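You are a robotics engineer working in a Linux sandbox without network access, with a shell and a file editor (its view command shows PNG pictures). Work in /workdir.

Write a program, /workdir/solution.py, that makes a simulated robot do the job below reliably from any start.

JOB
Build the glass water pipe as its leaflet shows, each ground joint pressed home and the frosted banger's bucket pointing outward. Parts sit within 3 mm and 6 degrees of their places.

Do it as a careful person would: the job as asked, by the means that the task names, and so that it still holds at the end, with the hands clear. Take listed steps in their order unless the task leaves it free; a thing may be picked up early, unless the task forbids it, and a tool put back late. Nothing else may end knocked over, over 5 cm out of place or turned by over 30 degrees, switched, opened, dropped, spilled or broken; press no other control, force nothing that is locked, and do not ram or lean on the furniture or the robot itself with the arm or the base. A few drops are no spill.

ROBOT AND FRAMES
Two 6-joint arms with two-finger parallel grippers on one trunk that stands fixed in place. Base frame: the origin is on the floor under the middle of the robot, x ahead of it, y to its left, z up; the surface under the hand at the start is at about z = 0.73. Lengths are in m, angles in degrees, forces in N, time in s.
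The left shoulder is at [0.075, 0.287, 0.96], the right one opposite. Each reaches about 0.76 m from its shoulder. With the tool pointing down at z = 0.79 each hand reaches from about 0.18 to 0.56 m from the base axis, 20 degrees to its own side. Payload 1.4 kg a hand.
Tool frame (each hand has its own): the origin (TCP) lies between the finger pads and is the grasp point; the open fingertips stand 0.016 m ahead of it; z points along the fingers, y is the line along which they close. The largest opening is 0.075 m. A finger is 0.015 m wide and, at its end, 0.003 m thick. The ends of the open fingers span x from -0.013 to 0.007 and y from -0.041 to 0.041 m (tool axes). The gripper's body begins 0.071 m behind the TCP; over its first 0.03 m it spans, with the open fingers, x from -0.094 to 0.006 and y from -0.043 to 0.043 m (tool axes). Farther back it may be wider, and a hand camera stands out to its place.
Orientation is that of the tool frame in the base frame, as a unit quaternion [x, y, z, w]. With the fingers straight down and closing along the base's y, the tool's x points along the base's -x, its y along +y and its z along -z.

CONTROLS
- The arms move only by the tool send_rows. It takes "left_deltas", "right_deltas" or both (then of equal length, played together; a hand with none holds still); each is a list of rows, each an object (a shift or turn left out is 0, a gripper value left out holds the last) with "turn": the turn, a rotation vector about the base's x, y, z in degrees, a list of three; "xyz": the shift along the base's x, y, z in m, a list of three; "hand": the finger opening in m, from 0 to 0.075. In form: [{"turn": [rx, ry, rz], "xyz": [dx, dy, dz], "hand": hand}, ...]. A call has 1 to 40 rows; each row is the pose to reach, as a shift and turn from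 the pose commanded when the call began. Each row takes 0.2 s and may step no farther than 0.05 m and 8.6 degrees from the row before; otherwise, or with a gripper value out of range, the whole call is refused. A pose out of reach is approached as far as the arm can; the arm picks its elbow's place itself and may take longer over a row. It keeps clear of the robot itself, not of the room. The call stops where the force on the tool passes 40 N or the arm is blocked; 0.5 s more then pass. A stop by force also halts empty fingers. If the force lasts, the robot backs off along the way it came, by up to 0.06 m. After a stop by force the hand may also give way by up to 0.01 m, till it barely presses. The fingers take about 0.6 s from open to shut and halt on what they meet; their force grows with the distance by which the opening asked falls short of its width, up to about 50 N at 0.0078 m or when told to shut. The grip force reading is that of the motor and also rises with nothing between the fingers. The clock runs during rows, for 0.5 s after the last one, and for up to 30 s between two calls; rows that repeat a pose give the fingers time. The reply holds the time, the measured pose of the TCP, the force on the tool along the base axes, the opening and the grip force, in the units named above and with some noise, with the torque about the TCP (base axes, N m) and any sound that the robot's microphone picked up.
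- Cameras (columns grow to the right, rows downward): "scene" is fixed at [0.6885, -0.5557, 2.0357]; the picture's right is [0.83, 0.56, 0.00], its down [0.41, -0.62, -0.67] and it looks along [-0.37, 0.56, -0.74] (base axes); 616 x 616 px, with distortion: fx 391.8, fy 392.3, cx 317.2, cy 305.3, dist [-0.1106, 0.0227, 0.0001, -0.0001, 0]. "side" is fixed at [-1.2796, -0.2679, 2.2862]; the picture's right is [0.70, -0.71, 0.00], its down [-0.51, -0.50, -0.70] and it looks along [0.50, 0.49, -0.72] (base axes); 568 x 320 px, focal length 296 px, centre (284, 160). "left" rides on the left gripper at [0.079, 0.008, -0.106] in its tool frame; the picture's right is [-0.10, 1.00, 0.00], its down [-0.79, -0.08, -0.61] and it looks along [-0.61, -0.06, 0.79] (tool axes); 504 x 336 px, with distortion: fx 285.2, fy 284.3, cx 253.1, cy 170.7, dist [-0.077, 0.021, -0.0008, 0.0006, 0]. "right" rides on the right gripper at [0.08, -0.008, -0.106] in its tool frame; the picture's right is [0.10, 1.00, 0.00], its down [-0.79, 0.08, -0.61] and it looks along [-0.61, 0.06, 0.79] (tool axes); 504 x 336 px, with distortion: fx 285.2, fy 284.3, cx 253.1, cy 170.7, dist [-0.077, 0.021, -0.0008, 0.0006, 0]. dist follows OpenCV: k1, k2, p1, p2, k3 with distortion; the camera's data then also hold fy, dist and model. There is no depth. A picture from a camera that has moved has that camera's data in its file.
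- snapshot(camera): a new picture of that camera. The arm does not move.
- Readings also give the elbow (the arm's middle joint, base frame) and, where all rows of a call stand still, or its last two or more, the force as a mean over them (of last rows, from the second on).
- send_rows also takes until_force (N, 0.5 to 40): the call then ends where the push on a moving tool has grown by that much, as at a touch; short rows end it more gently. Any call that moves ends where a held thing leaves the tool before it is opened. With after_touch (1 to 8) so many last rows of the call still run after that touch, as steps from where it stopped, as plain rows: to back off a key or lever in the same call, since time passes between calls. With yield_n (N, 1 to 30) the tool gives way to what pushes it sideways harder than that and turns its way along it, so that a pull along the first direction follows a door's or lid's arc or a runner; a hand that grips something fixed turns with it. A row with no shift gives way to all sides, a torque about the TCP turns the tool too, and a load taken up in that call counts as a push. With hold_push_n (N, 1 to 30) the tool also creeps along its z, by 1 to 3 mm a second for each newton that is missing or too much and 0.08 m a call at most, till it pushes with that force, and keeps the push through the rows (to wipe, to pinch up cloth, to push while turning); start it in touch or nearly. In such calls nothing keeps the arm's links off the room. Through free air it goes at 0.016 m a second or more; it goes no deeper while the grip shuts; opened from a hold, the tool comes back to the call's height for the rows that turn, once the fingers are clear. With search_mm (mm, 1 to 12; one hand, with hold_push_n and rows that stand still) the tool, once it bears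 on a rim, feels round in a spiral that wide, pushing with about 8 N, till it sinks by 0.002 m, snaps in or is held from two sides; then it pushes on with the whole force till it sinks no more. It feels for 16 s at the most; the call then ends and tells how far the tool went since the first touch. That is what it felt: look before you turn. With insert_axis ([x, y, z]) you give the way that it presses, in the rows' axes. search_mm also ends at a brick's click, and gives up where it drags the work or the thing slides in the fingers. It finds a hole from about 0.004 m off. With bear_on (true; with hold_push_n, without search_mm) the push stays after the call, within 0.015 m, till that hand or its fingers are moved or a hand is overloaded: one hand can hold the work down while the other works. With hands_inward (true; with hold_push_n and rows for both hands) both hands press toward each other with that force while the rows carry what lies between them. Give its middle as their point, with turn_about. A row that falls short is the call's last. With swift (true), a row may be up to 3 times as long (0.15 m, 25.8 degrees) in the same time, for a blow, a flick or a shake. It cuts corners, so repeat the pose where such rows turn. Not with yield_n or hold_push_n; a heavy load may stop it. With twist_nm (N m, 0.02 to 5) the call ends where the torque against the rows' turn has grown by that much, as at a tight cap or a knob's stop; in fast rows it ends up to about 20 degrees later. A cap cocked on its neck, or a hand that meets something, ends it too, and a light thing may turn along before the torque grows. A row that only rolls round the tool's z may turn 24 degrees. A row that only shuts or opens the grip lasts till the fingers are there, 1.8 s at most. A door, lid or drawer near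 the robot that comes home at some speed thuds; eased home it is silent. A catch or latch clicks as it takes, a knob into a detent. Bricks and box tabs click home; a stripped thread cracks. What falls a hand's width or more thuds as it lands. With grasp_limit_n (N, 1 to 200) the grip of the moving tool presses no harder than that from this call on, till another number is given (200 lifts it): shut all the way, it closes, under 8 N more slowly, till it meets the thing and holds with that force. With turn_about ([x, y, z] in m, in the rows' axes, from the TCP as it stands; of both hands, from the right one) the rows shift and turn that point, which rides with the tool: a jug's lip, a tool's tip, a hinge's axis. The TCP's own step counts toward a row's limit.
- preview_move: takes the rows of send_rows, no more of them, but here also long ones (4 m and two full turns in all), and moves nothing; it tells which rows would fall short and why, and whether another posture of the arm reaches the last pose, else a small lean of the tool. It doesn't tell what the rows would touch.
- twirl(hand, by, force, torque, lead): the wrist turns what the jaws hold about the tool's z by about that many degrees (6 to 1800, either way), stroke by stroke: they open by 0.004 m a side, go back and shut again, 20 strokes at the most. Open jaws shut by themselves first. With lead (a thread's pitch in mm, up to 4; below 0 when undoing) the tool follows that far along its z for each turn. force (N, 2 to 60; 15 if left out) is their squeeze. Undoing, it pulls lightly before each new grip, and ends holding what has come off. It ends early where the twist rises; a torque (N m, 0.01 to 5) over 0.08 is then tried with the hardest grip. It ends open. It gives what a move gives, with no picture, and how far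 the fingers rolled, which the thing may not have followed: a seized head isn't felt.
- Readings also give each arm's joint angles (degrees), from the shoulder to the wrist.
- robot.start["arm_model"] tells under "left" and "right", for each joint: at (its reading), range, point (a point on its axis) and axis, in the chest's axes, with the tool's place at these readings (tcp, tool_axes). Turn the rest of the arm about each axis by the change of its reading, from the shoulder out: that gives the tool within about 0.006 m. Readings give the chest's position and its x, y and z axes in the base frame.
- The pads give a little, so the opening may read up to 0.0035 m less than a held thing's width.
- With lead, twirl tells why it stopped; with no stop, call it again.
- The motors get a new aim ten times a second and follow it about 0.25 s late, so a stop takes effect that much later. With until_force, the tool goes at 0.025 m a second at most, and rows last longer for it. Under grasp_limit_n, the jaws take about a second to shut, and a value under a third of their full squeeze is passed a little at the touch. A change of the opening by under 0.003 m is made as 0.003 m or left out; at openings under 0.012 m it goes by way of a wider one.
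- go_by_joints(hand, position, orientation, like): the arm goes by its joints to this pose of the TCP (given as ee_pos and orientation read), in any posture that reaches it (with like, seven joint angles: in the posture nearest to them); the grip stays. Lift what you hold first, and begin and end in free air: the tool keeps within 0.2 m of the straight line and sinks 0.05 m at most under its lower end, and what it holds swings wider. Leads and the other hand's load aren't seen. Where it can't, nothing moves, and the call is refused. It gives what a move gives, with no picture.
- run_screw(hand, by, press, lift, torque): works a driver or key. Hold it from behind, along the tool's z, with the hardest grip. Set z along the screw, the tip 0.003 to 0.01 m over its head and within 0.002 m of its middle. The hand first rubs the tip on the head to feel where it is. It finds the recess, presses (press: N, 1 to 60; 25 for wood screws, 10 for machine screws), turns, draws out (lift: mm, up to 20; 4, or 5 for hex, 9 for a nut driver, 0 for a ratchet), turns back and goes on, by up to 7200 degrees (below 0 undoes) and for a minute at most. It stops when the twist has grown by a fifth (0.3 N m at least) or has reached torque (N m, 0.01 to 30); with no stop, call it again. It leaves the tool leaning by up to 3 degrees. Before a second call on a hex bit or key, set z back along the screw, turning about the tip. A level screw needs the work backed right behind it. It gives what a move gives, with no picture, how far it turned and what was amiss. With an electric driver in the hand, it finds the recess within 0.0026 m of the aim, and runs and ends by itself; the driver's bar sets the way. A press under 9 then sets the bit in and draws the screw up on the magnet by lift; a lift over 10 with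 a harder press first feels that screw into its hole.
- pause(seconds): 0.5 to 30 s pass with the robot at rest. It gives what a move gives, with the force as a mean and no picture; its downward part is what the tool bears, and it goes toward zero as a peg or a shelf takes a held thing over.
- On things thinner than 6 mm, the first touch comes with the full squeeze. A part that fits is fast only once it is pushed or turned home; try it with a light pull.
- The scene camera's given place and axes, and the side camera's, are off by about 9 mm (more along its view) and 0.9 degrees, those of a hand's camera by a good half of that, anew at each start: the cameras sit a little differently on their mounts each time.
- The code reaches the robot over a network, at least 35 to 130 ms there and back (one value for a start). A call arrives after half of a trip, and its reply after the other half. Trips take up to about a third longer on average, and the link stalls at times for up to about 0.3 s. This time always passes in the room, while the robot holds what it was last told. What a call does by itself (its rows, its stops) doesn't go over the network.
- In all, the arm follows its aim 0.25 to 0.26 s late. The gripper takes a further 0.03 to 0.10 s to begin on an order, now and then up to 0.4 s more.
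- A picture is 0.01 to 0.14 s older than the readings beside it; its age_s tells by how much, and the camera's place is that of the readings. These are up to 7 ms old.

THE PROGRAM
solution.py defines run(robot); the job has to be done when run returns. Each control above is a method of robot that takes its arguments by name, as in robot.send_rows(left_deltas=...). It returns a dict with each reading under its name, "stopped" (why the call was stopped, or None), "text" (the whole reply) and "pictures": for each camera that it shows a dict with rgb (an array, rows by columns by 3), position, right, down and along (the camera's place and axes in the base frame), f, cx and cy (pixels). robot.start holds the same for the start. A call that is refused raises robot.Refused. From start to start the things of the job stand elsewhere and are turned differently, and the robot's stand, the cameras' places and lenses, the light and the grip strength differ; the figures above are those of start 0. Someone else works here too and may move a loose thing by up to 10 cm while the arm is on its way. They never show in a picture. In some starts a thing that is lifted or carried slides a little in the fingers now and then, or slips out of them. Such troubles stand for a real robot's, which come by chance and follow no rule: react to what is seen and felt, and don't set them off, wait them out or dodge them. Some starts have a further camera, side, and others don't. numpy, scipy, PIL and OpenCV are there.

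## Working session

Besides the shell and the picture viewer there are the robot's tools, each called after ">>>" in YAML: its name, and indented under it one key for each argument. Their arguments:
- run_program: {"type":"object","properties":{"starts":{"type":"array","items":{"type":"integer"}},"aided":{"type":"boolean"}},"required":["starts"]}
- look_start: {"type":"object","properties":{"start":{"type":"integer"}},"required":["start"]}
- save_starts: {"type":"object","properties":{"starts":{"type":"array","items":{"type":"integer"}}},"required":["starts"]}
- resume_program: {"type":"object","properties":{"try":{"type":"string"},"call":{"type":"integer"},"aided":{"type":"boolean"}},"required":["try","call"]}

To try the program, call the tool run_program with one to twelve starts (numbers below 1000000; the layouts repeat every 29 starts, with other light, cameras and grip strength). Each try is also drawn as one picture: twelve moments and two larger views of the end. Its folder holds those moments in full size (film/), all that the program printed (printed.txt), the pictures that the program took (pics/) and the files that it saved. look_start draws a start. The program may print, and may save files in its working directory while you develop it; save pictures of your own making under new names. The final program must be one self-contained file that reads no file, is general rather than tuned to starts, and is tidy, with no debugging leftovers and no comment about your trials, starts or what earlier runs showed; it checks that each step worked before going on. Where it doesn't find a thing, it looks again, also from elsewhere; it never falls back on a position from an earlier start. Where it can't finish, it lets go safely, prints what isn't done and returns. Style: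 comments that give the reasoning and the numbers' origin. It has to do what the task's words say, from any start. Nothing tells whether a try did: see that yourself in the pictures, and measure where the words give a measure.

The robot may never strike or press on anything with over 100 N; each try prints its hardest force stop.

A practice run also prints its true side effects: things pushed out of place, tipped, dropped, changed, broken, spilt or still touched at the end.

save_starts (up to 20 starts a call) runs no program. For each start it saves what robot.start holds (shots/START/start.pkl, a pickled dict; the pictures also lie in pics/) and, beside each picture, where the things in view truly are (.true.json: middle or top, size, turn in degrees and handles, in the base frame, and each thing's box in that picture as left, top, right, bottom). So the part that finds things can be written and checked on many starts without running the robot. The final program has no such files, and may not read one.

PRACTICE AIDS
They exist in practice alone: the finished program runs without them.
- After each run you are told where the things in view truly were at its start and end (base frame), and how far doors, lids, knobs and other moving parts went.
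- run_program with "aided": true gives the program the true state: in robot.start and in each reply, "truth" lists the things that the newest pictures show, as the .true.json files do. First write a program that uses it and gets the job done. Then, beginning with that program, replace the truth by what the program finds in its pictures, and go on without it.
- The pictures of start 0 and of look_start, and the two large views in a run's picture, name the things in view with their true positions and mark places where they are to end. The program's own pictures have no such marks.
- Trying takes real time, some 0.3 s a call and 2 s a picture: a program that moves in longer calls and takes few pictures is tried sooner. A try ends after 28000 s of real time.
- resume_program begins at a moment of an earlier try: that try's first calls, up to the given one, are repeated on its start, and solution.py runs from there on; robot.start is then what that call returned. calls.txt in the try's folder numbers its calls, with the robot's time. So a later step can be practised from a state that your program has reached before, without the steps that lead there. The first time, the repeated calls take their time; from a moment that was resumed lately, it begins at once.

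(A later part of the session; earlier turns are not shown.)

```bash
cd /workdir && cat unet.py export.py; python3 - <<'E'
from devload import *
R=load('019_start1106')
for n in (319,363,365,368):
    e=R['rec'][n-1]
    print(n,[t for t in e['r']['truth'] if 'banger' in t['name'] and 'liner' not in t['name']])
E
```

```text
"""tiny U-Net with hand-written backprop (development)"""
import numpy as np,cv2
F=np.float32
WIDTHS=(16,24,32,32);CLASSES=15
def shapes(W=WIDTHS):
    S=[('in',3,12,W[0]),('e0',3,W[0],W[0])]
    for k in range(1,len(W)): S+=[('d%d'%k,1,4*W[k-1],W[k]),('e%d'%k,3,W[k],W[k])]
    S+=[('mid',3,W[-1],W[-1])]
    for k in range(len(W)-2,-1,-1): S+=[('u%d'%k,1,W[k+1],4*W[k]),('r%d'%k,3,W[k],W[k])]
    return S+[('mix',1,W[0],2*W[0]),('out',1,2*W[0],CLASSES)]
def init(rng,W=WIDTHS):
    P={}
    for n,k,c,d in shapes(W):
        g=.5 if n[0] in 'eru' or n=='mid' else .3 if n=='out' else 1
        P[n]=(rng.normal(size=(k,k,c,d))*g*np.sqrt(2/(k*k*c))).astype(F);P[n+'b']=np.zeros(d,F)
    return P
def fold(x):
    n,h,w,c=x.shape;return x.reshape(n,h//2,2,w//2,2*c).transpose(0,1,3,2,4).reshape(n,h//2,w//2,4*c)
def unfold(x):
    n,h,w,c=x.shape;return x.reshape(n,h,w,2,c//2).transpose(0,1,3,2,4).reshape(n,2*h,2*w,c//4)
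from numpy.lib.stride_tricks import as_strided
def cols(x):
    n,h,w,c=x.shape;p=np.zeros((n,h+2,w+2,c),F);p[:,1:-1,1:-1]=x
    return np.ascontiguousarray(as_strided(p,(n,h+2,w,3*c),p.strides))
def conv3(X,W):
    n,h2,w,c3=X.shape;X=X.reshape(n,-1,c3);W=W.reshape(3,c3,-1);m=(h2-2)*w
    y=X[:,:m]@W[0];y+=X[:,w:m+w]@W[1];y+=X[:,2*w:]@W[2]
    return y.reshape(n,h2-2,w,-1)
class Net:
    def __init__(s,P): s.P=P;s.G={k:np.zeros_like(v) for k,v in P.items()};s.depth=sum(k[0]=='d' and k[-1]!='b' for k in P)
    def conv(s,n,x):
        W=s.P[n]
        if len(W)==1: s.c[n]=x;y=(x.reshape(-1,x.shape[-1])@W[0,0]).reshape(x.shape[:3]+(-1,))
        else: X=s.c[n]=cols(x);y=conv3(X,W)
        y+=s.P[n+'b'];return y
    def back(s,n,g,need=True):
        W=s.P[n];X=s.c[n];G=g.reshape(-1,g.shape[-1]);s.G[n+'b']+=np.ones(len(G),F)@G
        if len(W)==1: s.G[n][0,0]+=X.reshape(len(G),-1).T@G;return (G@W[0,0].T).reshape(X.shape)
        N,h,w,d=g.shape;Xf=X.reshape(N,-1,X.shape[-1]);gf=g.reshape(N,-1,d)
        for k in range(3): s.G[n][k]+=(Xf[:,k*w:(k+h)*w].transpose(0,2,1)@gf).sum(0).reshape(3,-1,d)
        if need: return conv3(cols(g),np.ascontiguousarray(W[::-1,::-1].transpose(0,1,3,2)))
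    def relu(s,n,y): np.maximum(y,0,out=y);s.a[n]=y;return y
    def res(s,n,x): y=s.conv(n,x);y+=x;return s.relu(n,y)
    def resb(s,n,g): g*=s.a[n]>0;o=s.back(n,g);o+=g;return o
    def forward(s,x):
        s.c={};s.a={};x=s.res('e0',s.relu('in',s.conv('in',fold(x))));skips=[]
        for k in range(1,s.depth+1): skips.append(x);x=s.res('e%d'%k,s.relu('d%d'%k,s.conv('d%d'%k,fold(x))))
        x=s.res('mid',x)
        for k in range(s.depth-1,-1,-1): y=unfold(s.conv('u%d'%k,x));y+=skips[k];x=s.res('r%d'%k,s.relu('u%d'%k,y))
        return s.conv('out',s.relu('mix',s.conv('mix',x)))
    def backward(s,g):
        g=s.back('out',g);g*=s.a['mix']>0;g=s.back('mix',g);sk=[]
        for k in range(s.depth): g=s.resb('r%d'%k,g);g*=s.a['u%d'%k]>0;sk.append(g);g=s.back('u%d'%k,fold(g))
        g=s.resb('mid',g)
        for k in range(s.depth,0,-1): g=s.resb('e%d'%k,g);g*=s.a['d%d'%k]>0;g=unfold(s.back('d%d'%k,g));g+=sk[k-1]
        g=s.resb('e0',g);g*=s.a['in']>0;s.back('in',g,False)
MIX=np.array([[1,1,1],[4,0,-4],[-3,6,-3]],F).T
def white_of(rgb): return np.percentile(rgb[::4,::4].mean(2),85)
def prepare(rgb,white): return (np.sqrt(np.maximum(rgb,0)/F(white)+F(.02))-F(.7))@MIX
def softmax(z): z=z-z.max(-1,keepdims=True);np.exp(z,out=z);z/=z.sum(-1,keepdims=True);return z
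def infer(P,rgb):
    x=np.pad(prepare(rgb.astype(F),white_of(rgb)),((0,-rgb.shape[0]%32),(0,-rgb.shape[1]%32),(0,0)))
    return softmax(Net(P).forward(x[None].astype(F))[0,:rgb.shape[0]//2,:rgb.shape[1]//2])
import sys,pickle,lzma,base64,textwrap,numpy as np
P=pickle.load(open(sys.argv[1],'rb'));q=float(sys.argv[2]) if len(sys.argv)>2 else .05
names=[k for k,v in P.items() if v.ndim==4];shapes=[(P[k].shape[0],*P[k].shape[2:]) for k in names];fl=[];ints=[]
for k in names:
    v=P[k];st=q*np.sqrt((v**2).mean())*(.3 if k in('in','out','mix') else 1);st=max(st,abs(v).max()/127);ints.append(np.round(v/st).astype('i1').ravel());fl+=[st,*P[k+'b']]
blob=base64.b85encode(lzma.compress(np.concatenate(ints).tobytes()+np.array(fl,'<f2').tobytes(),filters=[dict(id=lzma.FILTER_LZMA2,preset=9,lc=0,pb=0,nice_len=273)])).decode()
open('src/90_network.py','w').write('''# ----------------------------------------------------------------------------- the network

# Kernel width, inputs and outputs of each layer, in the order in which segment uses them.
LAYERS = %s


@functools.cache
def network():
    """Kernel and bias of each layer. WEIGHTS holds all kernels as bytes, then each layer's scale and bias."""
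    packed = lzma.decompress(base64.b85decode("".join(WEIGHTS.split())))
    ends = np.cumsum([width * width * inputs * outputs for width, inputs, outputs in LAYERS])
    kernels = np.split(np.frombuffer(packed[:ends[-1]], np.int8), ends)
    extras = np.split(np.frombuffer(packed[ends[-1]:], "<f2").astype(np.float32), np.cumsum([1 + size[2] for size in LAYERS]))
    return [(kernel.reshape(size[0], *size) * extra[0], extra[1:]) for size, kernel, extra in zip(LAYERS, kernels, extras)]


# Fitted to hand-camera pictures of the kit in which the shapes above, at their poses, gave each pixel's look.
WEIGHTS = """
%s
"""
'''%('\n          '.join(textwrap.wrap(str(shapes).replace(', ',',~').replace('),~','), '),108)).replace('~',' '),'\n'.join(blob[i:i+120] for i in range(0,len(blob),120))))
print(len(blob))
319 [{'name': 'frosted banger', 'centre': [0.331, 0.119, 0.743], 'size': [0.069, 0.03, 0.055], 'yaw': -102.0, 'tilt': 90, 'foot_top_z': [0.724, 0.762]}]
363 [{'name': 'frosted banger', 'centre': [0.331, 0.119, 0.743], 'size': [0.069, 0.03, 0.055], 'yaw': -102.0, 'tilt': 90, 'foot_top_z': [0.724, 0.762]}]
365 [{'name': 'frosted banger', 'centre': [0.331, 0.119, 0.743], 'size': [0.069, 0.03, 0.055], 'yaw': -102.0, 'tilt': 90, 'foot_top_z': [0.724, 0.762]}]
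368 [{'name': 'frosted banger', 'centre': [0.331, 0.119, 0.743], 'size': [0.069, 0.03, 0.055], 'yaw': -102.0, 'tilt': 90, 'foot_top_z': [0.724, 0.762]}]
```

```bash
cd /workdir && export OMP_NUM_THREADS=1 OPENBLAS_NUM_THREADS=1 && timeout 570 python3 t_plan.py 1 5 "first diffuser" "reclaim catcher" "long downstem" "blue chamber" "small ash catcher" "banger liner" "short downstem" "green chamber" "bubble cap" "round bowl" "straight mouthpiece"; cat /tmp/fromrun.log | tail -8
```

```text
first diffuser rest 98:  T NONE(gap 6, 0.53 0.11)  T>19:3>S4  T NONE(gap 8, 0.27 0.16)  R>S3  R NONE(gap 7, 0.52 0.16)  (6s)
first diffuser rest 0:  T>S4  T>S4  T>S4  T>S4  R>S4  (2s)
first diffuser rest 179:  T>98:-2>19:2>S4  T>98:-2>19:3>S4  T>98:-2>S2  R>98:-2>S1  T>98:-2>19:3>S4  (6s)
reclaim catcher rest 89:  T>89:3>S4  T>89:3>S4  T>89:3>S4  R>89:3>S4  T>S3  (3s)
reclaim catcher rest 0:  R>S5  T>S5  R>S5  T>S5  R>S5  (4s)
reclaim catcher rest 179:  T>89:3>S3  T>90:3>S3  R>90:3>S4  T>89:3>S4  T>89:3>S4  (4s)
long downstem rest 84:  R>84:3>S4  R>84:3>S4  T>84:2>S4  R>84:3>S4  T>84:3>S4  (3s)
long downstem rest 179:  R NONE(gap 22, 0.46 0.19)  T>84:2>S4  T>84:3>S4  T>84:3>S4  R>84:2>S4  (3s)
blue chamber rest 89:  T>89:3>S4  T>89:3>S4  T>89:3>S4  R>89:3>S4  T NONE(gap 4, 0.59 -0.02)  (3s)
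blue chamber rest 179:  T NONE(gap 67, 0.47 -0.41)  R>89:4>S4  R>89:3>S4  R>90:3>S4  T>89:3>S4  (3s)
blue chamber rest 0:  R>S4  T>S4  T>S4  R>S5  T>S4  (3s)
small ash catcher rest 89:  T>89:3>S4  R>S3  T>S4  T>89:3>S4  R>89:3>S4  (3s)
small ash catcher rest 179:  T>90:3>S4  T>90:3>S4  R>89:3>S4  T>89:3>S4  T>89:3>S4  (4s)
banger liner rest 80:  T NONE(gap 1, 0.51 -0.06)  T>80:3>S4  T>S3  T>S3  T>80:3>S4  (5s)
banger liner rest 179:  T>80:2>S3  R>80:2>S3  T NONE(gap 71, 0.21 -0.16)  R NONE(gap 24, 0.43 -0.13)  T NONE(gap 59, 0.33 -0.09)  (5s)
banger liner rest 0:  R>S4  R>S4  R>S4  R>S4  R>S4  (2s)
short downstem rest 82:  R>82:3>S4  R>S3  R>82:3>S4  R>82:3>S4  R>82:3>S4  (2s)
short downstem rest 179:  T NONE(gap 18, 0.53 0.25)  T>82:1>S4  T>82:1>S3  T>82:1>S4  R NONE(gap 57, 0.48 0.25)  (3s)
green chamber rest 89:  R>S4  R>89:4>S4  T>89:4>S4  R>89:3>S4  R>89:4>S4  (3s)
green chamber rest 179:  T>89:2>89:3>S4  R>90:4>S4  T>89:3>S4  R>90:3>S4  R>89:4>S4  (4s)
green chamber rest 0:  T>S4  R>S4  R>S5  R>S5  R>S4  (3s)
bubble cap rest 108:  R>S2  T>108:1>S3  R>108:1>S3  R>S3  R>S2  (2s)
bubble cap rest 0:  R>S4  R>S3  R>S4  R>S4  T>S5  (3s)
bubble cap rest 179:  T>108:1>S3  T>108:1>S2  R>108:1>S3  T>108:1>S3  R>108:1>S1  (2s)
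round bowl rest 72:  R>S3  T>S3  R>S3  R>S4  T>S4  (2s)
round bowl rest 179:  T NONE(gap 26, 0.55 0.21)  R NONE(gap 58, 0.40 0.20)  R>72:3>S4  R>72:2>S4  R>72:3>S4  (3s)
round bowl rest 0:  R>S5  R>S5  T>S5  R>S5  R>S5  (1s)
straight mouthpiece rest 89:  T>89:2>S4  R>S4  R>89:3>S4  R>S3  R>89:3>S4  (1s)
straight mouthpiece rest 0:  R>S4  R>S4  T>S4  R>S4  R>S4  (1s)
straight mouthpiece rest 179:  T>89:3>S4  T>89:3>S4  T>89:3>S4  T>89:3>S3  R>89:3>S4  (1s)
019_start1112 {'dup': 82, 'ok': 144, 'early': 2, 'fixed': 37, 'masked': 0} ag 0.90 unsure 0
019_start1114 {'dup': 56, 'ok': 128, 'early': 2, 'fixed': 17, 'masked': 0} ag 0.91 unsure 0
019_start1115 {'dup': 61, 'ok': 126, 'early': 2, 'fixed': 18, 'masked': 0} ag 0.90 unsure 0
019_start1121 {'dup': 59, 'ok': 132, 'early': 2, 'fixed': 35, 'masked': 0} ag 0.90 unsure 0
019_start1123 {'dup': 61, 'ok': 131, 'early': 2, 'fixed': 39, 'masked': 3} ag 0.91 unsure 4
019_start1124 {'dup': 61, 'ok': 134, 'early': 2, 'fixed': 26, 'masked': 0} ag 0.90 unsure 0
019_start1127 {'dup': 73, 'ok': 133, 'early': 2, 'fixed': 23, 'masked': 5} ag 0.92 unsure 7
019_start1128 {'dup': 95, 'ok': 138, 'early': 2, 'fixed': 24, 'masked': 7} ag 0.89 unsure 8
```

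```bash
cd /workdir && export OMP_NUM_THREADS=1 OPENBLAS_NUM_THREADS=1 && (nohup python3 labels.py $(ls data/*.pkl | grep -v 019_) > /tmp/labels1.log 2>&1 &) ; timeout 570 python3 t_plan.py 2 4 "frosted banger"
```

```text
frosted banger rest 104:  R>spun-2>S5  R>104:1>S2  R>104:1>S2  R NONE(gap 35, 0.47 -0.20)  (8s)
frosted banger rest 104:  T>spun-1>S4  R>1:2>S4  R>1:0>0:3>S4  R>spun-1>S4  (7s)
frosted banger rest 90:  R>0:1>S3  R NONE(gap 19, 0.53 -0.22)  R NONE(gap 1, 0.46 -0.21)  R>1:1>S4  (8s)
frosted banger rest 90:  T>spun-1>S5  R>spun-0>S4  R NONE(gap 19, 0.59 -0.24)  T>1:1>S4  (8s)
frosted banger rest 108:  T NONE(gap 5, 0.61 -0.17)  T>spun-0>S4  R NONE(gap 3, 0.52 -0.17)  R>spun-0>S4  (6s)
frosted banger rest 108:  R NONE(gap 31, 0.39 -0.17)  T>0:1>S4  R>S2  T NONE(gap 4, 0.28 -0.10)  (8s)
```

```bash
cd /workdir && export OMP_NUM_THREADS=1 OPENBLAS_NUM_THREADS=1 && cat > t_tmp2.py <<'E'
import sys;sys.argv=['x','2']
from t_plan import *
import devload
n='frosted banger';p=w.bodies[n];g=P.grips[n]
print(len(g.poses),[ (np.round(r[2,:3],2),round(r[2,3]*1e3)) for r in rest_poses(p)])
for rest in stable(p):
  for trial in range(4):
    p,on=scene(n,rest);out=[]
    for sp in (.018,.007):
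        devload.SPARE=sp
        out.append([(int((m>-np.inf).sum()),round(m.max(),1)) for arm in w.arms.values() for m in [P.rate_pick(arm,p,g.poses,g.widths)[0]]])
    devload.SPARE=.018
    m=P.next_move(p) if trial<4 else None
    print(int(np.arccos(rest[2,2])/DEG),'TR'[on],np.round(p.centre,2),out,m and round(m.merit,1),flush=True)
E
timeout 570 python3 t_tmp2.py 2>&1 | sed 's/np.float64//g'
```

```text
4442 [(array([-0.92, -0.29, -0.26]), 15), (array([ 0.92, -0.29, -0.26]), 15), (array([-0.99, -0.12, -0.  ]), 10), (array([ 0.99, -0.12, -0.  ]), 10), (array([ 0.63, -0.71, -0.31]), 17), (array([-0.63, -0.71, -0.31]), 17), (array([ 0.38, -0.36, -0.85]), 40), (array([-0.38, -0.36, -0.85]), 40), (array([0.61, 0.25, 0.75]), 4), (array([-0.61,  0.25,  0.75]), 4), (array([0.92, 0.38, 0.  ]), 31), (array([-0.92,  0.38,  0.  ]), 31), (array([-0.16,  0.38,  0.91]), 2), (array([0.16, 0.38, 0.91]), 2), (array([0.38, 0.92, 0.  ]), 55), (array([-0.38,  0.92, -0.  ]), 55)]
104 R [ 0.36 -0.3   0.77] [[(1, (0.8)), (63, (1.8))], [(1, (0.8)), (65, (1.8))]] -1.8
104 R [ 0.55 -0.14  0.77] [[(0, (-inf)), (5, (1.6))], [(0, (-inf)), (9, (1.6))]] 0.9
104 R [ 0.51 -0.16  0.77] [[(0, (-inf)), (34, (1.9))], [(0, (-inf)), (40, (1.9))]] 1.0
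104 R [ 0.47 -0.2   0.77] [[(0, (-inf)), (24, (1.9))], [(0, (-inf)), (27, (1.9))]] None
104 T [ 0.53 -0.17  0.75] [[(0, (-inf)), (17, (1.8))], [(0, (-inf)), (17, (1.8))]] -1.4
104 R [ 0.48 -0.12  0.77] [[(33, (1.9)), (70, (1.9))], [(33, (1.9)), (70, (1.9))]] 1.6
104 R [ 0.55 -0.28  0.77] [[(0, (-inf)), (23, (1.5))], [(0, (-inf)), (28, (1.6))]] -0.1
104 R [ 0.58 -0.23  0.77] [[(0, (-inf)), (25, (1.6))], [(0, (-inf)), (25, (1.6))]] -1.4
90 R [ 0.44 -0.25  0.77] [[(1, (0.7)), (10, (1.6))], [(1, (0.8)), (12, (1.7))]] 0.7
90 R [ 0.53 -0.22  0.77] [[(0, (-inf)), (2, (1.2))], [(0, (-inf)), (8, (1.5))]] None
90 R [ 0.46 -0.21  0.77] [[(0, (-inf)), (0, (-inf))], [(0, (-inf)), (0, (-inf))]] None
90 R [ 0.57 -0.27  0.77] [[(0, (-inf)), (18, (1.7))], [(0, (-inf)), (20, (1.7))]] 1.3
90 T [ 0.55 -0.08  0.74] [[(0, (-inf)), (10, (1.8))], [(0, (-inf)), (10, (1.8))]] -0.6
90 R [ 0.63 -0.26  0.77] [[(0, (-inf)), (7, (1.4))], [(0, (-inf)), (7, (1.4))]] -0.3
90 R [ 0.59 -0.24  0.77] [[(0, (-inf)), (14, (1.7))], [(0, (-inf)), (15, (1.7))]] None
90 T [ 0.32 -0.11  0.74] [[(22, (1.8)), (20, (1.8))], [(25, (1.8)), (20, (1.8))]] -0.6
108 T [ 0.61 -0.17  0.76] [[(0, (-inf)), (0, (-inf))], [(0, (-inf)), (0, (-inf))]] None
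108 T [ 0.43 -0.18  0.76] [[(59, (1.9)), (169, (1.9))], [(59, (1.9)), (169, (1.9))]] -0.0
108 R [ 0.52 -0.17  0.78] [[(0, (-inf)), (0, (-inf))], [(0, (-inf)), (0, (-inf))]] None
108 R [ 0.51 -0.21  0.78] [[(0, (-inf)), (74, (1.9))], [(0, (-inf)), (74, (1.9))]] -0.3
108 R [ 0.39 -0.17  0.78] [[(76, (1.9)), (165, (1.8))], [(80, (1.9)), (184, (1.8))]] None
108 T [ 0.43 -0.08  0.76] [[(111, (1.7)), (73, (1.9))], [(126, (1.7)), (87, (1.9))]] 0.5
108 R [ 0.35 -0.28  0.78] [[(5, (1.2)), (155, (1.8))], [(5, (1.2)), (159, (1.8))]] 1.8
108 T [ 0.28 -0.1   0.76] [[(111, (1.9)), (57, (1.9))], [(111, (1.9)), (57, (1.9))]] None
```

```bash
cd /workdir && cp -r src old/src19 && python3 - <<'E'
import re
p='src/55_plan.py';s=open(p).read()
s=s.replace('''SPARE = 0.018        # by which the fingers open wider than the part
''','''SPARE = 0.018        # by which the fingers open wider than the part
LEAST_SPARE = 0.007  # the same where it lies close to something; the aim is good to 2 mm a side
''')
s=s.replace('''    def __init__(self, merit, arm, grip, width, push, goal, to_seat):
        self.merit, self.arm, self.grip, self.width, self.push = merit, arm, grip, width, push
''','''    def __init__(self, merit, arm, grip, width, spare, push, goal, to_seat):
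        self.merit, self.arm, self.grip, self.width, self.spare, self.push = merit, arm, grip, width, spare, push
''')
s=s.replace("def merit(self, arm, poses, widths, lift, part, close):","def merit(self, arm, poses, widths, lift, part, close, spare):")
s=s.replace("((poses, widths + SPARE), (poses, widths), (backed_off(poses), widths + SPARE))","((poses, widths + spare), (poses, widths), (backed_off(poses), widths + spare))")
s=s.replace("def rate(self, arm, part, poses, grips, widths, lift, close=()):","def rate(self, arm, part, poses, grips, widths, lift, close=(), spare=SPARE):")
s=s.replace("widths, lift, part, close).reshape(tools.shape[:3])","widths, lift, part, close, spare).reshape(tools.shape[:3])")
s=s.replace("def rate_pick(self, arm, part, grips, widths):","def rate_pick(self, arm, part, grips, widths, spare):")
s=s.replace("grips, widths, LIFT, supports)","grips, widths, LIFT, supports, spare)")
s=s.replace("def move(self, merit, arm, part, k, start, goal, to_seat):","def move(self, merit, arm, part, k, spare, start, goal, to_seat):")
s=s.replace("grips.widths[k], grips.pushes[k]","grips.widths[k], spare, grips.pushes[k]")
s=s.replace("def next_move(self, part):","def next_move(self, part, spare):")
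s=s.replace("grips.poses[fit], grips.widths[fit])\n","grips.poses[fit], grips.widths[fit], spare)\n")
s=s.replace("moves.append(self.move(merit[best] + worth[fit[best]], arm, part, fit[best], starts[best], goals[fit[best]], True))","k = fit[best]\n                moves.append(self.move(merit[best] + worth[k], arm, part, k, spare, starts[best], goals[k], True))")
s=s.replace("self.rate_pick(arm, part, grips.poses, grips.widths)","self.rate_pick(arm, part, grips.poses, grips.widths, spare)")
s=s.replace("arm, part, few[k], starts[few[k]]","arm, part, few[k], spare, starts[few[k]]")
s=s.replace("onward = np.where(gain > 0.3, gain - 3, -9.0)","onward = np.where(gain > 0.3, gain - 3, -4.0)")
s=s.replace("Where there is no such move, it is still some gain if the part gets nearer to upright.","Where there is no such move, it is still some gain if the part gets nearer to upright, or just into the open.")
open(p,'w').write(s)
p='src/70_task.py';s=open(p).read()
s=s.replace("move.width + SPARE)\n        self.expect","move.width + move.spare)\n        self.expect")
s=s.replace("move = self.planner.next_move(part)\n","move = self.planner.next_move(part, SPARE) or self.planner.next_move(part, LEAST_SPARE)\n")
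open(p,'w').write(s)
p='t_plan.py';s=open(p).read()
s=s.replace("m=P.next_move(p);","m=P.next_move(p,SPARE) or P.next_move(p,LEAST_SPARE);")
s=s.replace("out+='>%s%.0f'%(","out+='>'+'t'*(m.spare<SPARE)+'%s%.0f'%(")
s=s.replace("    w.put(p,None,T,0*LYING);return p,on","""    if os.environ.get('ROLL') and not on:
        gap=lambda T:min(clearance_from(b.solids,b.pose,carry(T,p.skin)+.0006*UP).min() for b in w.known_bodies() if b is not p)
        for k in range(200):
            d=unit(np.cross(T[:3,2],UP)*rng.choice((-1,1))) if abs(T[2,2])<.9 else unit(rng.normal(size=3)*(1,1,0))
            for s in np.arange(0,.12,.001):
                if gap(shifted(T,d*s))<.0012: w.put(p,None,shifted(T,d*s),0*LYING);return p,on
            return scene(n,rest)
    w.put(p,None,T,0*LYING);return p,on""")
s=s.replace("return [r for k,r in enumerate(rest_poses(p)) if (","return [r for k,r in enumerate(rest_poses(p)) if (not os.environ.get('ROLL') or abs(r[2,2])<(.9 if p.round else .1) and k<4) and (")
s=s.replace("if xy[0]>w.bench[0,3]-.24 and","if not(on and os.environ.get('ROLL')) and xy[0]>w.bench[0,3]-.24 and")
open(p,'w').write(s)
E
export OMP_NUM_THREADS=1 OPENBLAS_NUM_THREADS=1; ROLL=1 timeout 575 python3 t_plan.py 3 6
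```

```text
first diffuser rest 98:  T>19:2>S4  T>19:3>S4  T>98:-4>19:3>S4  T>19:2>S4  T>98:-4>98:-4>S2  T>19:1>S4  (6s)
reclaim catcher rest 89:  T>89:2>S4  T>89:3>S4  T>89:2>S4  T>t89:3>S4  T NONE(gap 1, 0.63 -0.27)  T>89:3>S4  (5s)
long downstem rest 84:  T>84:3>S4  T>84:3>S4  T>84:3>S4  T>84:2>S4  T>84:3>S4  T>84:2>S4  (3s)
blue chamber rest 89:  T>t89:3>S4  T>89:4>S4  T>89:3>S4  T>89:4>S4  T>89:4>S4  T>89:3>S4  (6s)
frosted banger rest 90:  T>104:-4>104:-4>spun0>S5  T>104:1>S2  T NONE(gap 0, 0.58 -0.13)  T NONE(gap 0, 0.61 -0.10)  T>spun-0>S5  T>104:-4>104:-4>104:-4>104:-4  (16s)
frosted banger rest 90:  T>104:-4>spun-1>S5  T NONE(gap 0, 0.41 -0.14)  T>tspun-1>S4  T NONE(gap 0, 0.58 -0.11)  T>104:-4>104:-4>104:-4>spun-2  T>0:1>S3  (16s)
small ash catcher rest 89:  T>89:3>S4  T>89:3>S4  T>89:3>S4  T>89:3>S4  T>S3  T>89:3>S4  (3s)
banger liner rest 80:  T>S2  T>80:2>S3  T>t80:2>S4  T>80:3>S4  T NONE(gap 0, 0.49 -0.10)  T>15:2>S4  (7s)
short downstem rest 82:  T>82:2>S4  T>82:2>S4  T>82:3>S4  T>82:3>S4  T>82:3>S4  T>t82:2>S4  (3s)
green chamber rest 89:  T>89:4>S4  T>t89:2>S4  T>S3  T>tS3  T>89:3>S4  T>S3  (5s)
bubble cap rest 108:  T NONE(gap 0, 0.61 -0.06)  T>108:1>S3  T>tS2  T>108:1>S2  T>t108:1>S3  T NONE(gap 0, 0.67 -0.24)  (3s)
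round bowl rest 72:  T>S3  T>72:3>S4  T>72:3>S4  T>72:3>S4  T>72:3>S4  T>72:3>S4  (2s)
bowl lid rest 121:  T NONE(gap 0, 0.46 0.22)  T NONE(gap 0, 0.39 0.27)  T>S2  T>tS2  T>121:-4>121:-4>121:-4>121:-4  T NONE(gap 0, 0.54 0.22)  (7s)
```

```bash
cd /workdir && export OMP_NUM_THREADS=1 OPENBLAS_NUM_THREADS=1 && python3 - <<'E'
from devload import *
R=load('019_start1106');w=World();p=w.bodies['frosted banger']
for n in (366,372,380,388):
    restore(w,R['rec'][n-1]['before']);print(n,heading(-p.pose[:3,1])/DEG,np.round(p.pose[2,:3],2),np.round(p.centre,4))
E
grep -h -A12 "  enter " runs/019_*/log.txt | grep -B1 press_home | grep -o "left \[.*\] pag" | head -0
python3 - <<'E'
import glob,re,collections
out=collections.defaultdict(list)
for f in glob.glob('/workdir/runs/019_*/log.txt'):
    L=open(f).read().split('\n');part=None;last=None
    for l in L:
        m=re.search(r'===== (.*) on',l)
        if m: part=m.group(1)
        m=re.search(r'left \[(\S+) (\S+) (\S+)\]',l)
        if m: last=float(m.group(3))
        if 'press_home' in l: out[part].append(last)
for k,v in out.items(): print(k,sorted(v))
E
cat /tmp/labels1.log
```

```text
366 -103.829755961393 [-1.   -0.1  -0.01] [0.3309 0.1185 0.742 ]
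372 -101.49307576962066 [-1.   -0.06 -0.01] [0.3313 0.119  0.7429]
380 -101.32334562151203 [-1.   -0.04  0.  ] [0.3307 0.1199 0.7437]
388 -101.97340773727454 [-0.99 -0.1  -0.02] [0.3313 0.119  0.7421]
first diffuser [16.3, 16.5, 17.1, 17.7, 18.3, 19.0, 19.1, 19.1, 19.1, 19.2, 19.3, 19.6]
reclaim catcher [1.5, 7.2, 8.7, 10.6, 10.7, 11.0, 11.5, 12.0, 12.6, 12.6, 12.9, 13.1, 13.5]
long downstem [1.2, 44.8, 45.1, 45.2, 45.7, 46.1, 46.1, 46.6, 46.6, 46.8, 46.9, 47.0, 47.6]
frosted banger [8.8, 10.6, 10.6, 11.2, 11.4, 11.8, 12.1, 12.6, 13.2, 13.3, 13.3, 16.9]
small ash catcher [8.4, 9.4, 10.1, 10.3, 10.8, 10.9, 11.2, 11.3, 11.3, 11.4, 12.7, 13.1]
blue chamber [1.6, 1.7, 1.8, 3.7, 9.9, 10.0, 10.2, 10.5, 10.8, 11.2, 11.6, 11.8, 12.2, 12.5, 12.5, 12.6]
second diffuser [16.5, 17.0, 17.3, 17.9, 18.1, 18.2, 18.4, 18.5, 18.6, 18.6, 19.8]
banger liner [13.1, 14.1, 14.3, 14.7, 14.7, 15.0, 15.1, 15.4, 15.7, 15.8, 16.9]
short downstem [0.2, 0.6, 0.8, 1.0, 27.5, 29.0, 29.3, 29.6, 29.7, 29.9, 30.4, 30.7, 30.8, 31.6, 32.3]
green chamber [1.6, 9.5, 9.9, 10.6, 10.7, 11.1, 11.1, 11.6, 11.7, 11.9, 12.4, 13.4]
bubble cap [-0.2, 0.0, 0.2, 0.4, 0.4, 0.5, 0.7, 0.7, 1.0, 1.3, 1.8]
round bowl [1.6, 7.2, 8.7, 10.3, 10.5, 10.6, 10.7, 10.8, 10.9, 10.9, 11.6, 12.1]
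bowl lid [-0.3, -0.3, -0.3, -0.2, -0.1, 0.1, 0.2, 0.4, 1.5, 1.6, 2.2]
straight mouthpiece [0.2, 0.4, 0.8, 1.2, 1.2, 1.2, 1.3, 1.3, 1.3, 1.4, 1.4, 1.6, 7.4, 7.8, 9.9, 10.5, 10.8, 11.2, 11.3, 12.5, 12.5, 12.8, 13.0]
014_start1 42 48
014_start5 43 46
015_start29 43 44
015_start33 43 49
015_start35 46 48
015_start36 40 45
015_start40 31 47
015_start41 46 49
015_start42 45 46
015_start43 43 47
015_start44 48 49
015_start48 41 45
015_start50 42 48
015_start51 36 47
017_start1015 132 138
017_start1016 47 47
017_start1017 191 202
017_start1020 115 121
017_start1021 169 179
017_start1023 162 176
017_start1026 159 163
017_start1029 164 175
017_start1030 77 83
017_start1031 55 60
017_start1038 156 161
017_start1043 60 61
018_start1044 147 150
018_start1045 159 160
018_start1046 137 140
018_start1049 158 158
018_start1050 143 143
018_start1051 170 173
018_start1055 165 165
018_start1058 143 147
018_start1059 104 105
018_start1067 144 144
018_start1068 188 191
018_start1072 180 182
```

```bash
cd /workdir && export OMP_NUM_THREADS=1 OPENBLAS_NUM_THREADS=1 && python3 - <<'E'
p='devtruth.py';s=open(p).read()
s=s.replace("if not b.round and t['tilt']<20: m=","if not b.round and abs(pose[2,1])<.7: m=")
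open(p,'w').write(s)
p='fromrun.py';s=open(p).read()
s=s.replace("    if not b.round: return False\n","""    if not b.round:
        if not b.known: return False
        m=truth_misfit(b,t,b.pose)
        if length(m[:3]-off)>.007 or abs(m[3:]).max(initial=0)>.013: return False
        t2=dict(t,centre=c,foot_top_z=list(np.array(t['foot_top_z'])-off[2]));w.covariance[:]=0;w.put(b,parent,b.pose,(2,2,2,4,4,4))
        for _ in range(2):
            C=w.covariance.copy();truth_update(w,[b],[t2])
            if _==0: w.covariance=C
        w.fit(views,[b]);m=truth_misfit(b,t,b.pose)
        return length(m[:3]-off)<.0016 and abs(angle_between(b.pose[:3,2],UP)-tilt)<2.5*DEG and w.agreement(views,b)>.15
""")
s=s.replace("if wrong or b.name=='bowl lid' and b.parent is not w.racks[1]:","if wrong or b.name=='bowl lid' and b.parent is not w.racks[1] or b.name in('frosted banger','small ash catcher') and not isinstance(b.parent,Body):")
open(p,'w').write(s)
E
ls data/019_* | wc -l; (python3 fromrun.py $(ls -d runs/019_* | head -6) > /tmp/fr1.log 2>&1 &  python3 fromrun.py $(ls -d runs/019_* | tail -6) > /tmp/fr2.log 2>&1; wait); cat /tmp/fr1.log /tmp/fr2.log; cat showlab.py
```

```text
12
019_start1105 {'dup': 54, 'ok': 119, 'early': 2, 'fixed': 26, 'masked': 0} ag 0.92 unsure 0
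019_start1106 {'dup': 76, 'ok': 58, 'early': 2, 'fixed': 9, 'masked': 13} ag 0.89 unsure 14
019_start1110 {'dup': 68, 'ok': 155, 'early': 4, 'fixed': 59, 'masked': 5} ag 0.87 unsure 6
019_start1111 {'dup': 83, 'ok': 134, 'early': 2, 'fixed': 44, 'masked': 4} ag 0.90 unsure 4
019_start1112 {'dup': 82, 'ok': 144, 'early': 2, 'fixed': 42, 'masked': 0} ag 0.90 unsure 0
019_start1114 {'dup': 56, 'ok': 128, 'early': 2, 'fixed': 22, 'masked': 0} ag 0.91 unsure 0
019_start1115 {'dup': 61, 'ok': 126, 'early': 2, 'fixed': 23, 'masked': 0} ag 0.90 unsure 0
019_start1121 {'dup': 59, 'ok': 132, 'early': 2, 'fixed': 40, 'masked': 0} ag 0.90 unsure 0
019_start1123 {'dup': 61, 'ok': 131, 'early': 2, 'fixed': 42, 'masked': 2} ag 0.91 unsure 2
019_start1124 {'dup': 61, 'ok': 134, 'early': 2, 'fixed': 31, 'masked': 0} ag 0.90 unsure 0
019_start1127 {'dup': 73, 'ok': 133, 'early': 2, 'fixed': 27, 'masked': 5} ag 0.92 unsure 7
019_start1128 {'dup': 95, 'ok': 138, 'early': 2, 'fixed': 31, 'masked': 4} ag 0.88 unsure 5
from labels import *
fs=sorted(glob.glob('lab/'+sys.argv[1]+'*.png'));rng=np.random.default_rng(int(sys.argv[2]));fs=[fs[i] for i in rng.choice(len(fs),12,False)]
ims=[cv2.imread(f,-1) for f in fs];mont([tint(i[...,:3],np.ascontiguousarray(i[...,3])) for i in ims],3,labels=[os.path.basename(f) for f in fs])
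```

```bash
cd /workdir && export OMP_NUM_THREADS=1 OPENBLAS_NUM_THREADS=1 && (python3 labels.py $(ls data/019_* | head -6) > /tmp/l1.log 2>&1 & python3 labels.py $(ls data/019_* | tail -6) > /tmp/l2.log 2>&1; wait); cat /tmp/l1.log /tmp/l2.log | tr '\n' ';'; ls lab | wc -l; cat > showlab2.py <<'E'
"""showlab2.py prefix tag seed : crops around the tagged part"""
from labels import *
rng=np.random.default_rng(int(sys.argv[3]));w=World();p=w.bodies[sys.argv[2]];ims=[];items=[]
for f in sorted(glob.glob('data/'+sys.argv[1]+'*.pkl')):
    run=os.path.basename(f)[:-4]
    for k,e in enumerate(load(f)):
        if e.get('tag')==p.name and os.path.exists('lab/%s_%03d.png'%(run,k)) and (len(sys.argv)<5 or e['state']['bodies'][p.name][0] is None): items.append((run,k,e))
for i in rng.permutation(len(items)):
    run,k,e=items[i];restore(w,e['state']);v=view_of(w,e,Bare)
    if not p.known: continue
    c=v.project(v.arm.camera,p.centre)
    if not v.inside(c): continue
    im=cv2.imread('lab/%s_%03d.png'%(run,k),-1);r=80;x,y=np.clip(c.astype(int),r,(504-r,336-r));im=im[y-r:y+r,x-r:x+r]
    rgb=cv2.resize(im[...,2::-1],None,fx=2,fy=2,interpolation=cv2.INTER_CUBIC);rgb=np.clip(rgb*(200/np.percentile(rgb,90)),0,255).astype('u1');l=cv2.resize(im[...,3],None,fx=2,fy=2,interpolation=cv2.INTER_NEAREST)
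    m=np.isin(l,p.looks).astype('u1');rgb[(cv2.dilate(m,np.ones((2,2)))-m)>0]=(0,0,255);rgb[l==255]=rgb[l==255]*.7+(60,0,60);ims.append(np.ascontiguousarray(rgb[::-1,::-1]))
    if len(ims)==15: break
mont(ims,5)
E
python3 showlab2.py 019 "frosted banger" 0
```

```text
019_start1105 119 119;019_start1106 57 58;019_start1110 155 155;019_start1111 134 134;019_start1112 141 144;019_start1114 128 128;019_start1115 126 126;019_start1121 132 132;019_start1123 131 131;019_start1124 134 134;019_start1127 133 133;019_start1128 138 138;5442
```

View /tmp/a.png

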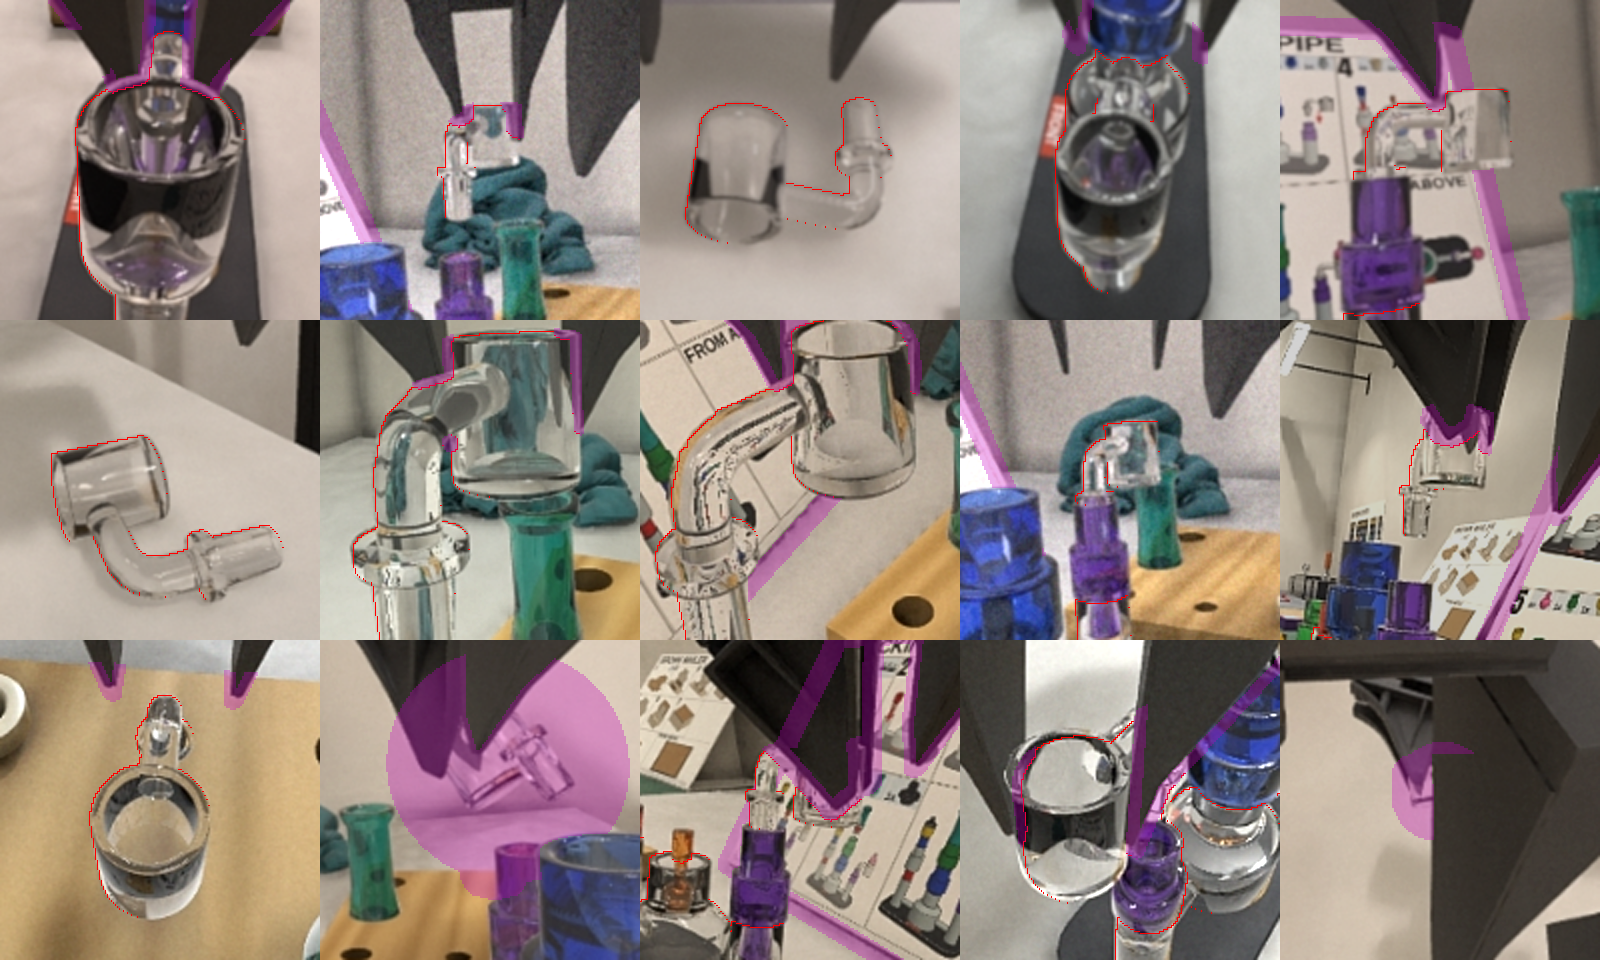

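```bash
cd /workdir && sed -i 's/PC=np.array(\[2.2,.6,.8,1,5,/PC=np.array([2.2,.5,.7,.8,7,/' train.py && (nohup python3 train.py net/v4.pkl --init net/v3.pkl --minutes 50 --procs 2 --lr 0.007 --val 018_start1046 > /tmp/train4.log 2>&1 &); for r in 1112 1111; do echo == $r; grep -n "PRINT" runs/019_start$r/log.txt; done; awk '$1>=50 && $1<=66' runs/019_start1111/log.txt | cut -c1-200;  awk '$1>=178 && $1<=200' runs/019_start1111/log.txt | cut -c1-200
```

```text
== 1112
257: 441  637.9 PRINT bubble cap: it does not go down into its socket
323: 538  817.5 PRINT banger liner: banger liner not found
438: 713 1060.5 PRINT straight mouthpiece: it has not gone home
458: 738 1108.4 PRINT left [] clock 1108 cpu 111 real 3003 pics 230
== 1111
35:  59   78.4 PRINT reclaim catcher: the fingers did not close on it as planned
107: 186  259.8 PRINT frosted banger: the fingers did not close on it as planned
242: 419  557.1 PRINT green chamber: the arm was stopped
385: 663  882.2 PRINT left [] clock 882 cpu 132 real 2506 pics 221
  50   69.2     look r 0.2s ag 0.92 err/right rack[0.1 -0.4 -0.1] tilt true 0 est 0.2
  53   71.8     look r 0.2s ag 0.94 err/right rack[0.2 -0.6 -0.1] tilt true 0 est 0.1
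  57   75.6       play r 2 F [-0.9 -0.4  0.1] op 26.9 
  58   76.8       play r 2 F [-2.6 -0.6 -0.1] op 45.1 
  59   78.4 PRINT reclaim catcher: the fingers did not close on it as planned
  59   78.4   recover reclaim catcher
  60   81.7 ===== long downstem on left rack
  60   81.7   plan 2.1s left seat merit 4.95 grip [-0.0 0.0 79.0] w 23 pick yaw -9 pitch 15 put yaw -28 pitch 14
  60   81.7   take long downstem
  62   86.4     look l 0.2s ag 0.92 err/left rack[-0.6 0.2 -0.3] tilt true 0 est 0.2
  65   88.9     look l 0.1s ag 0.94 err/left rack[-0.6 0.2 -0.2] tilt true 0 est 0.2
 178  251.3     look r 0.2s ag 0.75 err/right rack[0.4 -0.4 0.2 0.6] tilt true 0 est 1.1
 181  253.9     look r 0.2s ag 0.75 err/right rack[0.4 -0.4 0.2 0.7] tilt true 0 est 1.1
 184  257.1       play r 2 F [ 0.2 -0.2  0.1] op 13.8 
 186  259.8 PRINT frosted banger: the fingers did not close on it as planned
 186  259.8   recover frosted banger
 187  263.2 ===== small ash catcher on left rack
 187  263.2   plan 2.3s left seat merit 4.94 grip [0.0 0.0 77.0] w 25 pick yaw 4 pitch 14 put yaw -29 pitch 14
 187  263.2   take small ash catcher
 189  267.9     look l 0.1s ag 0.92 err/left rack[-0.1 0.2 0.0] tilt true 0 est 0.2
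 192  270.2     look l 0.1s ag 0.94 err/left rack[-0.1 0.2 -0.0] tilt true 0 est 0.2
 194  272.6       play l 2 F [-0.5 -0.3  0.5] op 25.5 
 195  274.1   present small ash catcher
 197  277.7     look l 0.2s ag 0.84 err/long downstem[-0.4 0.1 0.6] tilt true 0 est 0.7 left [-0.0 1.1 39.1] pag 0.82 inhand [8.9 -0.3 35.2]
 198  282.1   enter small ash catcher
 200  282.1     look l+r 0.3s ag 0.77 err/long downstem[-0.9 -0.5 0.6] tilt true 1 est 0.8 left [-0.5 1.7 39.1] pag 0.89 inhand [9.0 -0.3 35.0]
```

```bash
cd /workdir && awk '$1>=418 && $1<=560' runs/019_start1112/log.txt | cut -c1-190
```

```text
 419  611.4     look r 0.2s ag 0.85 err/banger liner[-0.3 -0.5 0.5] tilt true 0 est 1.3 left [1.6 -1.2 30.4] pag 0.86 inhand [3.9 0.1 24.0]
 420  615.7   enter bubble cap
 422  615.7     look l+r 0.4s ag 0.83 err/banger liner[0.5 0.5 -0.5] tilt true 0 est 1.6 left [0.9 -1.2 31.4] pag 0.88 inhand [4.4 -0.0 22.9]
 427  619.1     look l+r 0.3s ag 0.85 err/banger liner[1.0 0.3 -0.2] tilt true 2 est 0.4 left [-0.0 0.8 16.0] pag 0.69 inhand [4.7 0.0 22.9]
 431  624.0       play r 5 F [4.6 2.1 2.3] op 10.4 
 433  624.0     look l+r 0.4s ag 0.91 err/banger liner[0.1 0.6 0.4] tilt true 2 est 0.4 left [-0.1 0.5 0.4] pag 0.79 inhand [4.6 0.0 23.2]
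 433  624.0   press_home bubble cap
 434  626.2       play r 4 F [2.6 1.3 3.6] op 10.4 
 435  628.6       play r 9 F [1.3 0.4 5.3] op 10.4 
 436  631.0       play r 9 F [0.1 0.2 8.8] op 10.4 
 437  633.5       play r 9 F [-1.9 -0.9 11.7] op 10.4 
 438  635.5       play r 7 F [-1.5 -0.9 13.9] op 10.4 
 439  637.9   pressed bubble cap 18 7
 441  637.9     look l+r 0.3s ag 0.85 err/banger liner[1.3 0.4 0.3] tilt true 1 est 1.3 left [1.0 0.9 4.2] pag 0.74 inhand [4.8 0.0 23.3]
 441  637.9 PRINT bubble cap: it does not go down into its socket
 441  637.9   recover bubble cap
 443  643.6   set_down bubble cap
 443  643.6       route right None
 444  646.0   set_down bubble cap
 444  646.0       route right None
 445  648.4   set_down bubble cap
 445  648.4       route right None
 446  651.7       play r 7 F [-3.8 -1.8 -3.4] op 10.4 
 448  655.7       play r 7 F [4.9 2.5 1.6] op 10.4 
 449  658.0       play r 8 F [2.7 1.1 0.7] op 10.4 
 450  660.2       play r 8 F [2.5 1.1 6. ] op 10.4 
 453  666.3 ===== round bowl on left rack
 453  666.3   plan 0.9s left seat merit 4.80 grip [-0.0 0.0 47.0] w 32 pick yaw -7 pitch 25 put yaw -19 pitch 24
 453  666.3   take round bowl
 455  669.6     look l 0.2s ag 0.86 err/left rack[0.1 -0.1 0.3] tilt true 0 est 0.3
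 459  673.2     look l 0.1s ag 0.89 err/left rack[0.1 -0.1 0.3] tilt true 0 est 0.3
 461  675.9       play l 2 F [-0.6  0.3  0.4] op 30.2 
 462  677.6   present round bowl
 464  681.1     look l 0.2s ag 0.92 err/short downstem[-0.7 0.9 0.1] tilt true 0 est 1.5 left [0.2 -1.2 45.6] pag 0.85 inhand [10.1 -0.3 20.8]
 465  684.6   enter round bowl
 467  684.6     look l+r 0.3s ag 0.90 err/short downstem[0.1 0.5 -0.3] tilt true 0 est 0.9 left [-0.7 -0.7 46.0] pag 0.86 inhand [10.4 -0.3 20.2]
 472  687.9     look l+r 0.3s ag 0.88 err/short downstem[-0.4 0.5 -0.5] tilt true 1 est 0.3 left [0.5 -0.5 27.2] pag 0.90 inhand [10.3 -0.3 20.3]
 475  691.0       settle True [1.2 -0.3 3.3]
 476  692.8       play l 6 F [ 3.1 -1.8  0.6] op 29.9 
 478  692.8     look l+r 0.3s ag 0.89 err/short downstem[-0.2 0.0 -0.2] tilt true 2 est 0.4 left [-0.0 0.0 10.9] pag 0.92 inhand [10.2 -0.3 20.5]
 478  692.8   press_home round bowl
 479  695.0       play l 5 F [ 3.4 -1.8  0.9] op 29.9 
 480  696.6       play l 5 F [ 3.9 -2.1  2.6] op 29.9 
 481  698.2       play l 5 F [ 2.5 -1.3  4.6] op 29.9 
 482  701.0       play l 11 F [ 0.7 -0.5  7.1] op 29.9 
 483  703.7       play l 10 F [ 0.3 -0.1 10.3] op 29.9 
 484  706.3       play l 10 F [-2.5  1.2 12.7] op 29.9 heard: snap
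 485  709.2   pressed round bowl 17 8
 489  712.1     look l+r 0.3s ag 0.90 err/short downstem[-0.3 0.1 -0.5] tilt true 0 est 0.3 left [0.1 -0.1 0.5] pag 0.92
 489  712.1     confirm banger liner False 0.23
 490  716.1 ===== banger liner on frosted banger
 490  716.1   examine banger liner
 492  718.8     look r 0.2s
 492  718.8   find banger liner True 0.1s [0.8 0.9 0.1]
 494  723.9     look r 0.1s ag 0.06 err/frosted banger[1.4 0.5 0.4] tilt true 0 est 0.3 left [-0.0 -0.0 -0.3] pag 0.27
 494  723.9     confirm banger liner False 0.06
 494  723.9   find banger liner False 0.2s 
 494  723.9   -> examine False
 494  723.9   survey 
 498  730.5     look l+r 0.3s
 502  735.9     look l+r 0.3s
 506  740.9     look l+r 0.3s
 506  740.9   find banger liner False 0.4s 
 510  747.4     look l+r 0.3s
 510  747.4   find banger liner False 0.6s 
 514  757.0     look l+r 0.3s
 514  757.0   find banger liner False 0.6s 
 518  767.6     look l+r 0.2s
 518  767.6   find banger liner False 0.6s 
 522  773.0     look l+r 0.1s
 522  773.0   find banger liner False 0.7s 
 526  783.3     look l+r 0.3s
 526  783.3   find banger liner False 1.1s 
 530  792.7     look l+r 0.3s
 530  792.7   find banger liner False 1.4s 
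 534  800.9     look l+r 0.4s
 534  800.9   find banger liner False 1.5s 
 538  817.5     look l+r 0.2s
 538  817.5   find banger liner False 1.7s 
 538  817.5   -> survey False
 538  817.5 PRINT banger liner: banger liner not found
 538  817.5   recover banger liner
 540  827.2 ===== banger liner on frosted banger
 540  827.2   examine banger liner
 542  829.9     look r 0.2s
 542  829.9   find banger liner True 0.1s [1.6 0.8 0.2]
 544  833.8     look r 0.1s ag 0.21 err/frosted banger[1.4 0.5 0.6] tilt true 0 est 0.1 left [-0.0 -0.0 -0.5] pag 0.63
 544  833.8     confirm banger liner False 0.21
 544  833.8   find banger liner True 0.2s [1.9 1.0 0.2]
 544  833.8 ===== bubble cap on None
 544  833.8   survey 
 548  838.8     look l+r 0.3s
 552  844.2     look l+r 0.3s
 556  849.2     look l+r 0.3s
 556  849.2   find bubble cap True 1.3s [1.3 -0.0 -0.8]
 556  849.2 ===== bowl lid on left rack
 556  849.2   plan 0.3s left seat merit 3.90 grip [-4.5 1.2 35.0] w 13 pick yaw -10 pitch 24 put yaw -50 pitch 24
 556  849.2   take bowl lid
 558  853.7     look l 0.2s ag 0.88 err/left rack[0.8 -0.3 0.2] tilt true 0 est 0.3
```

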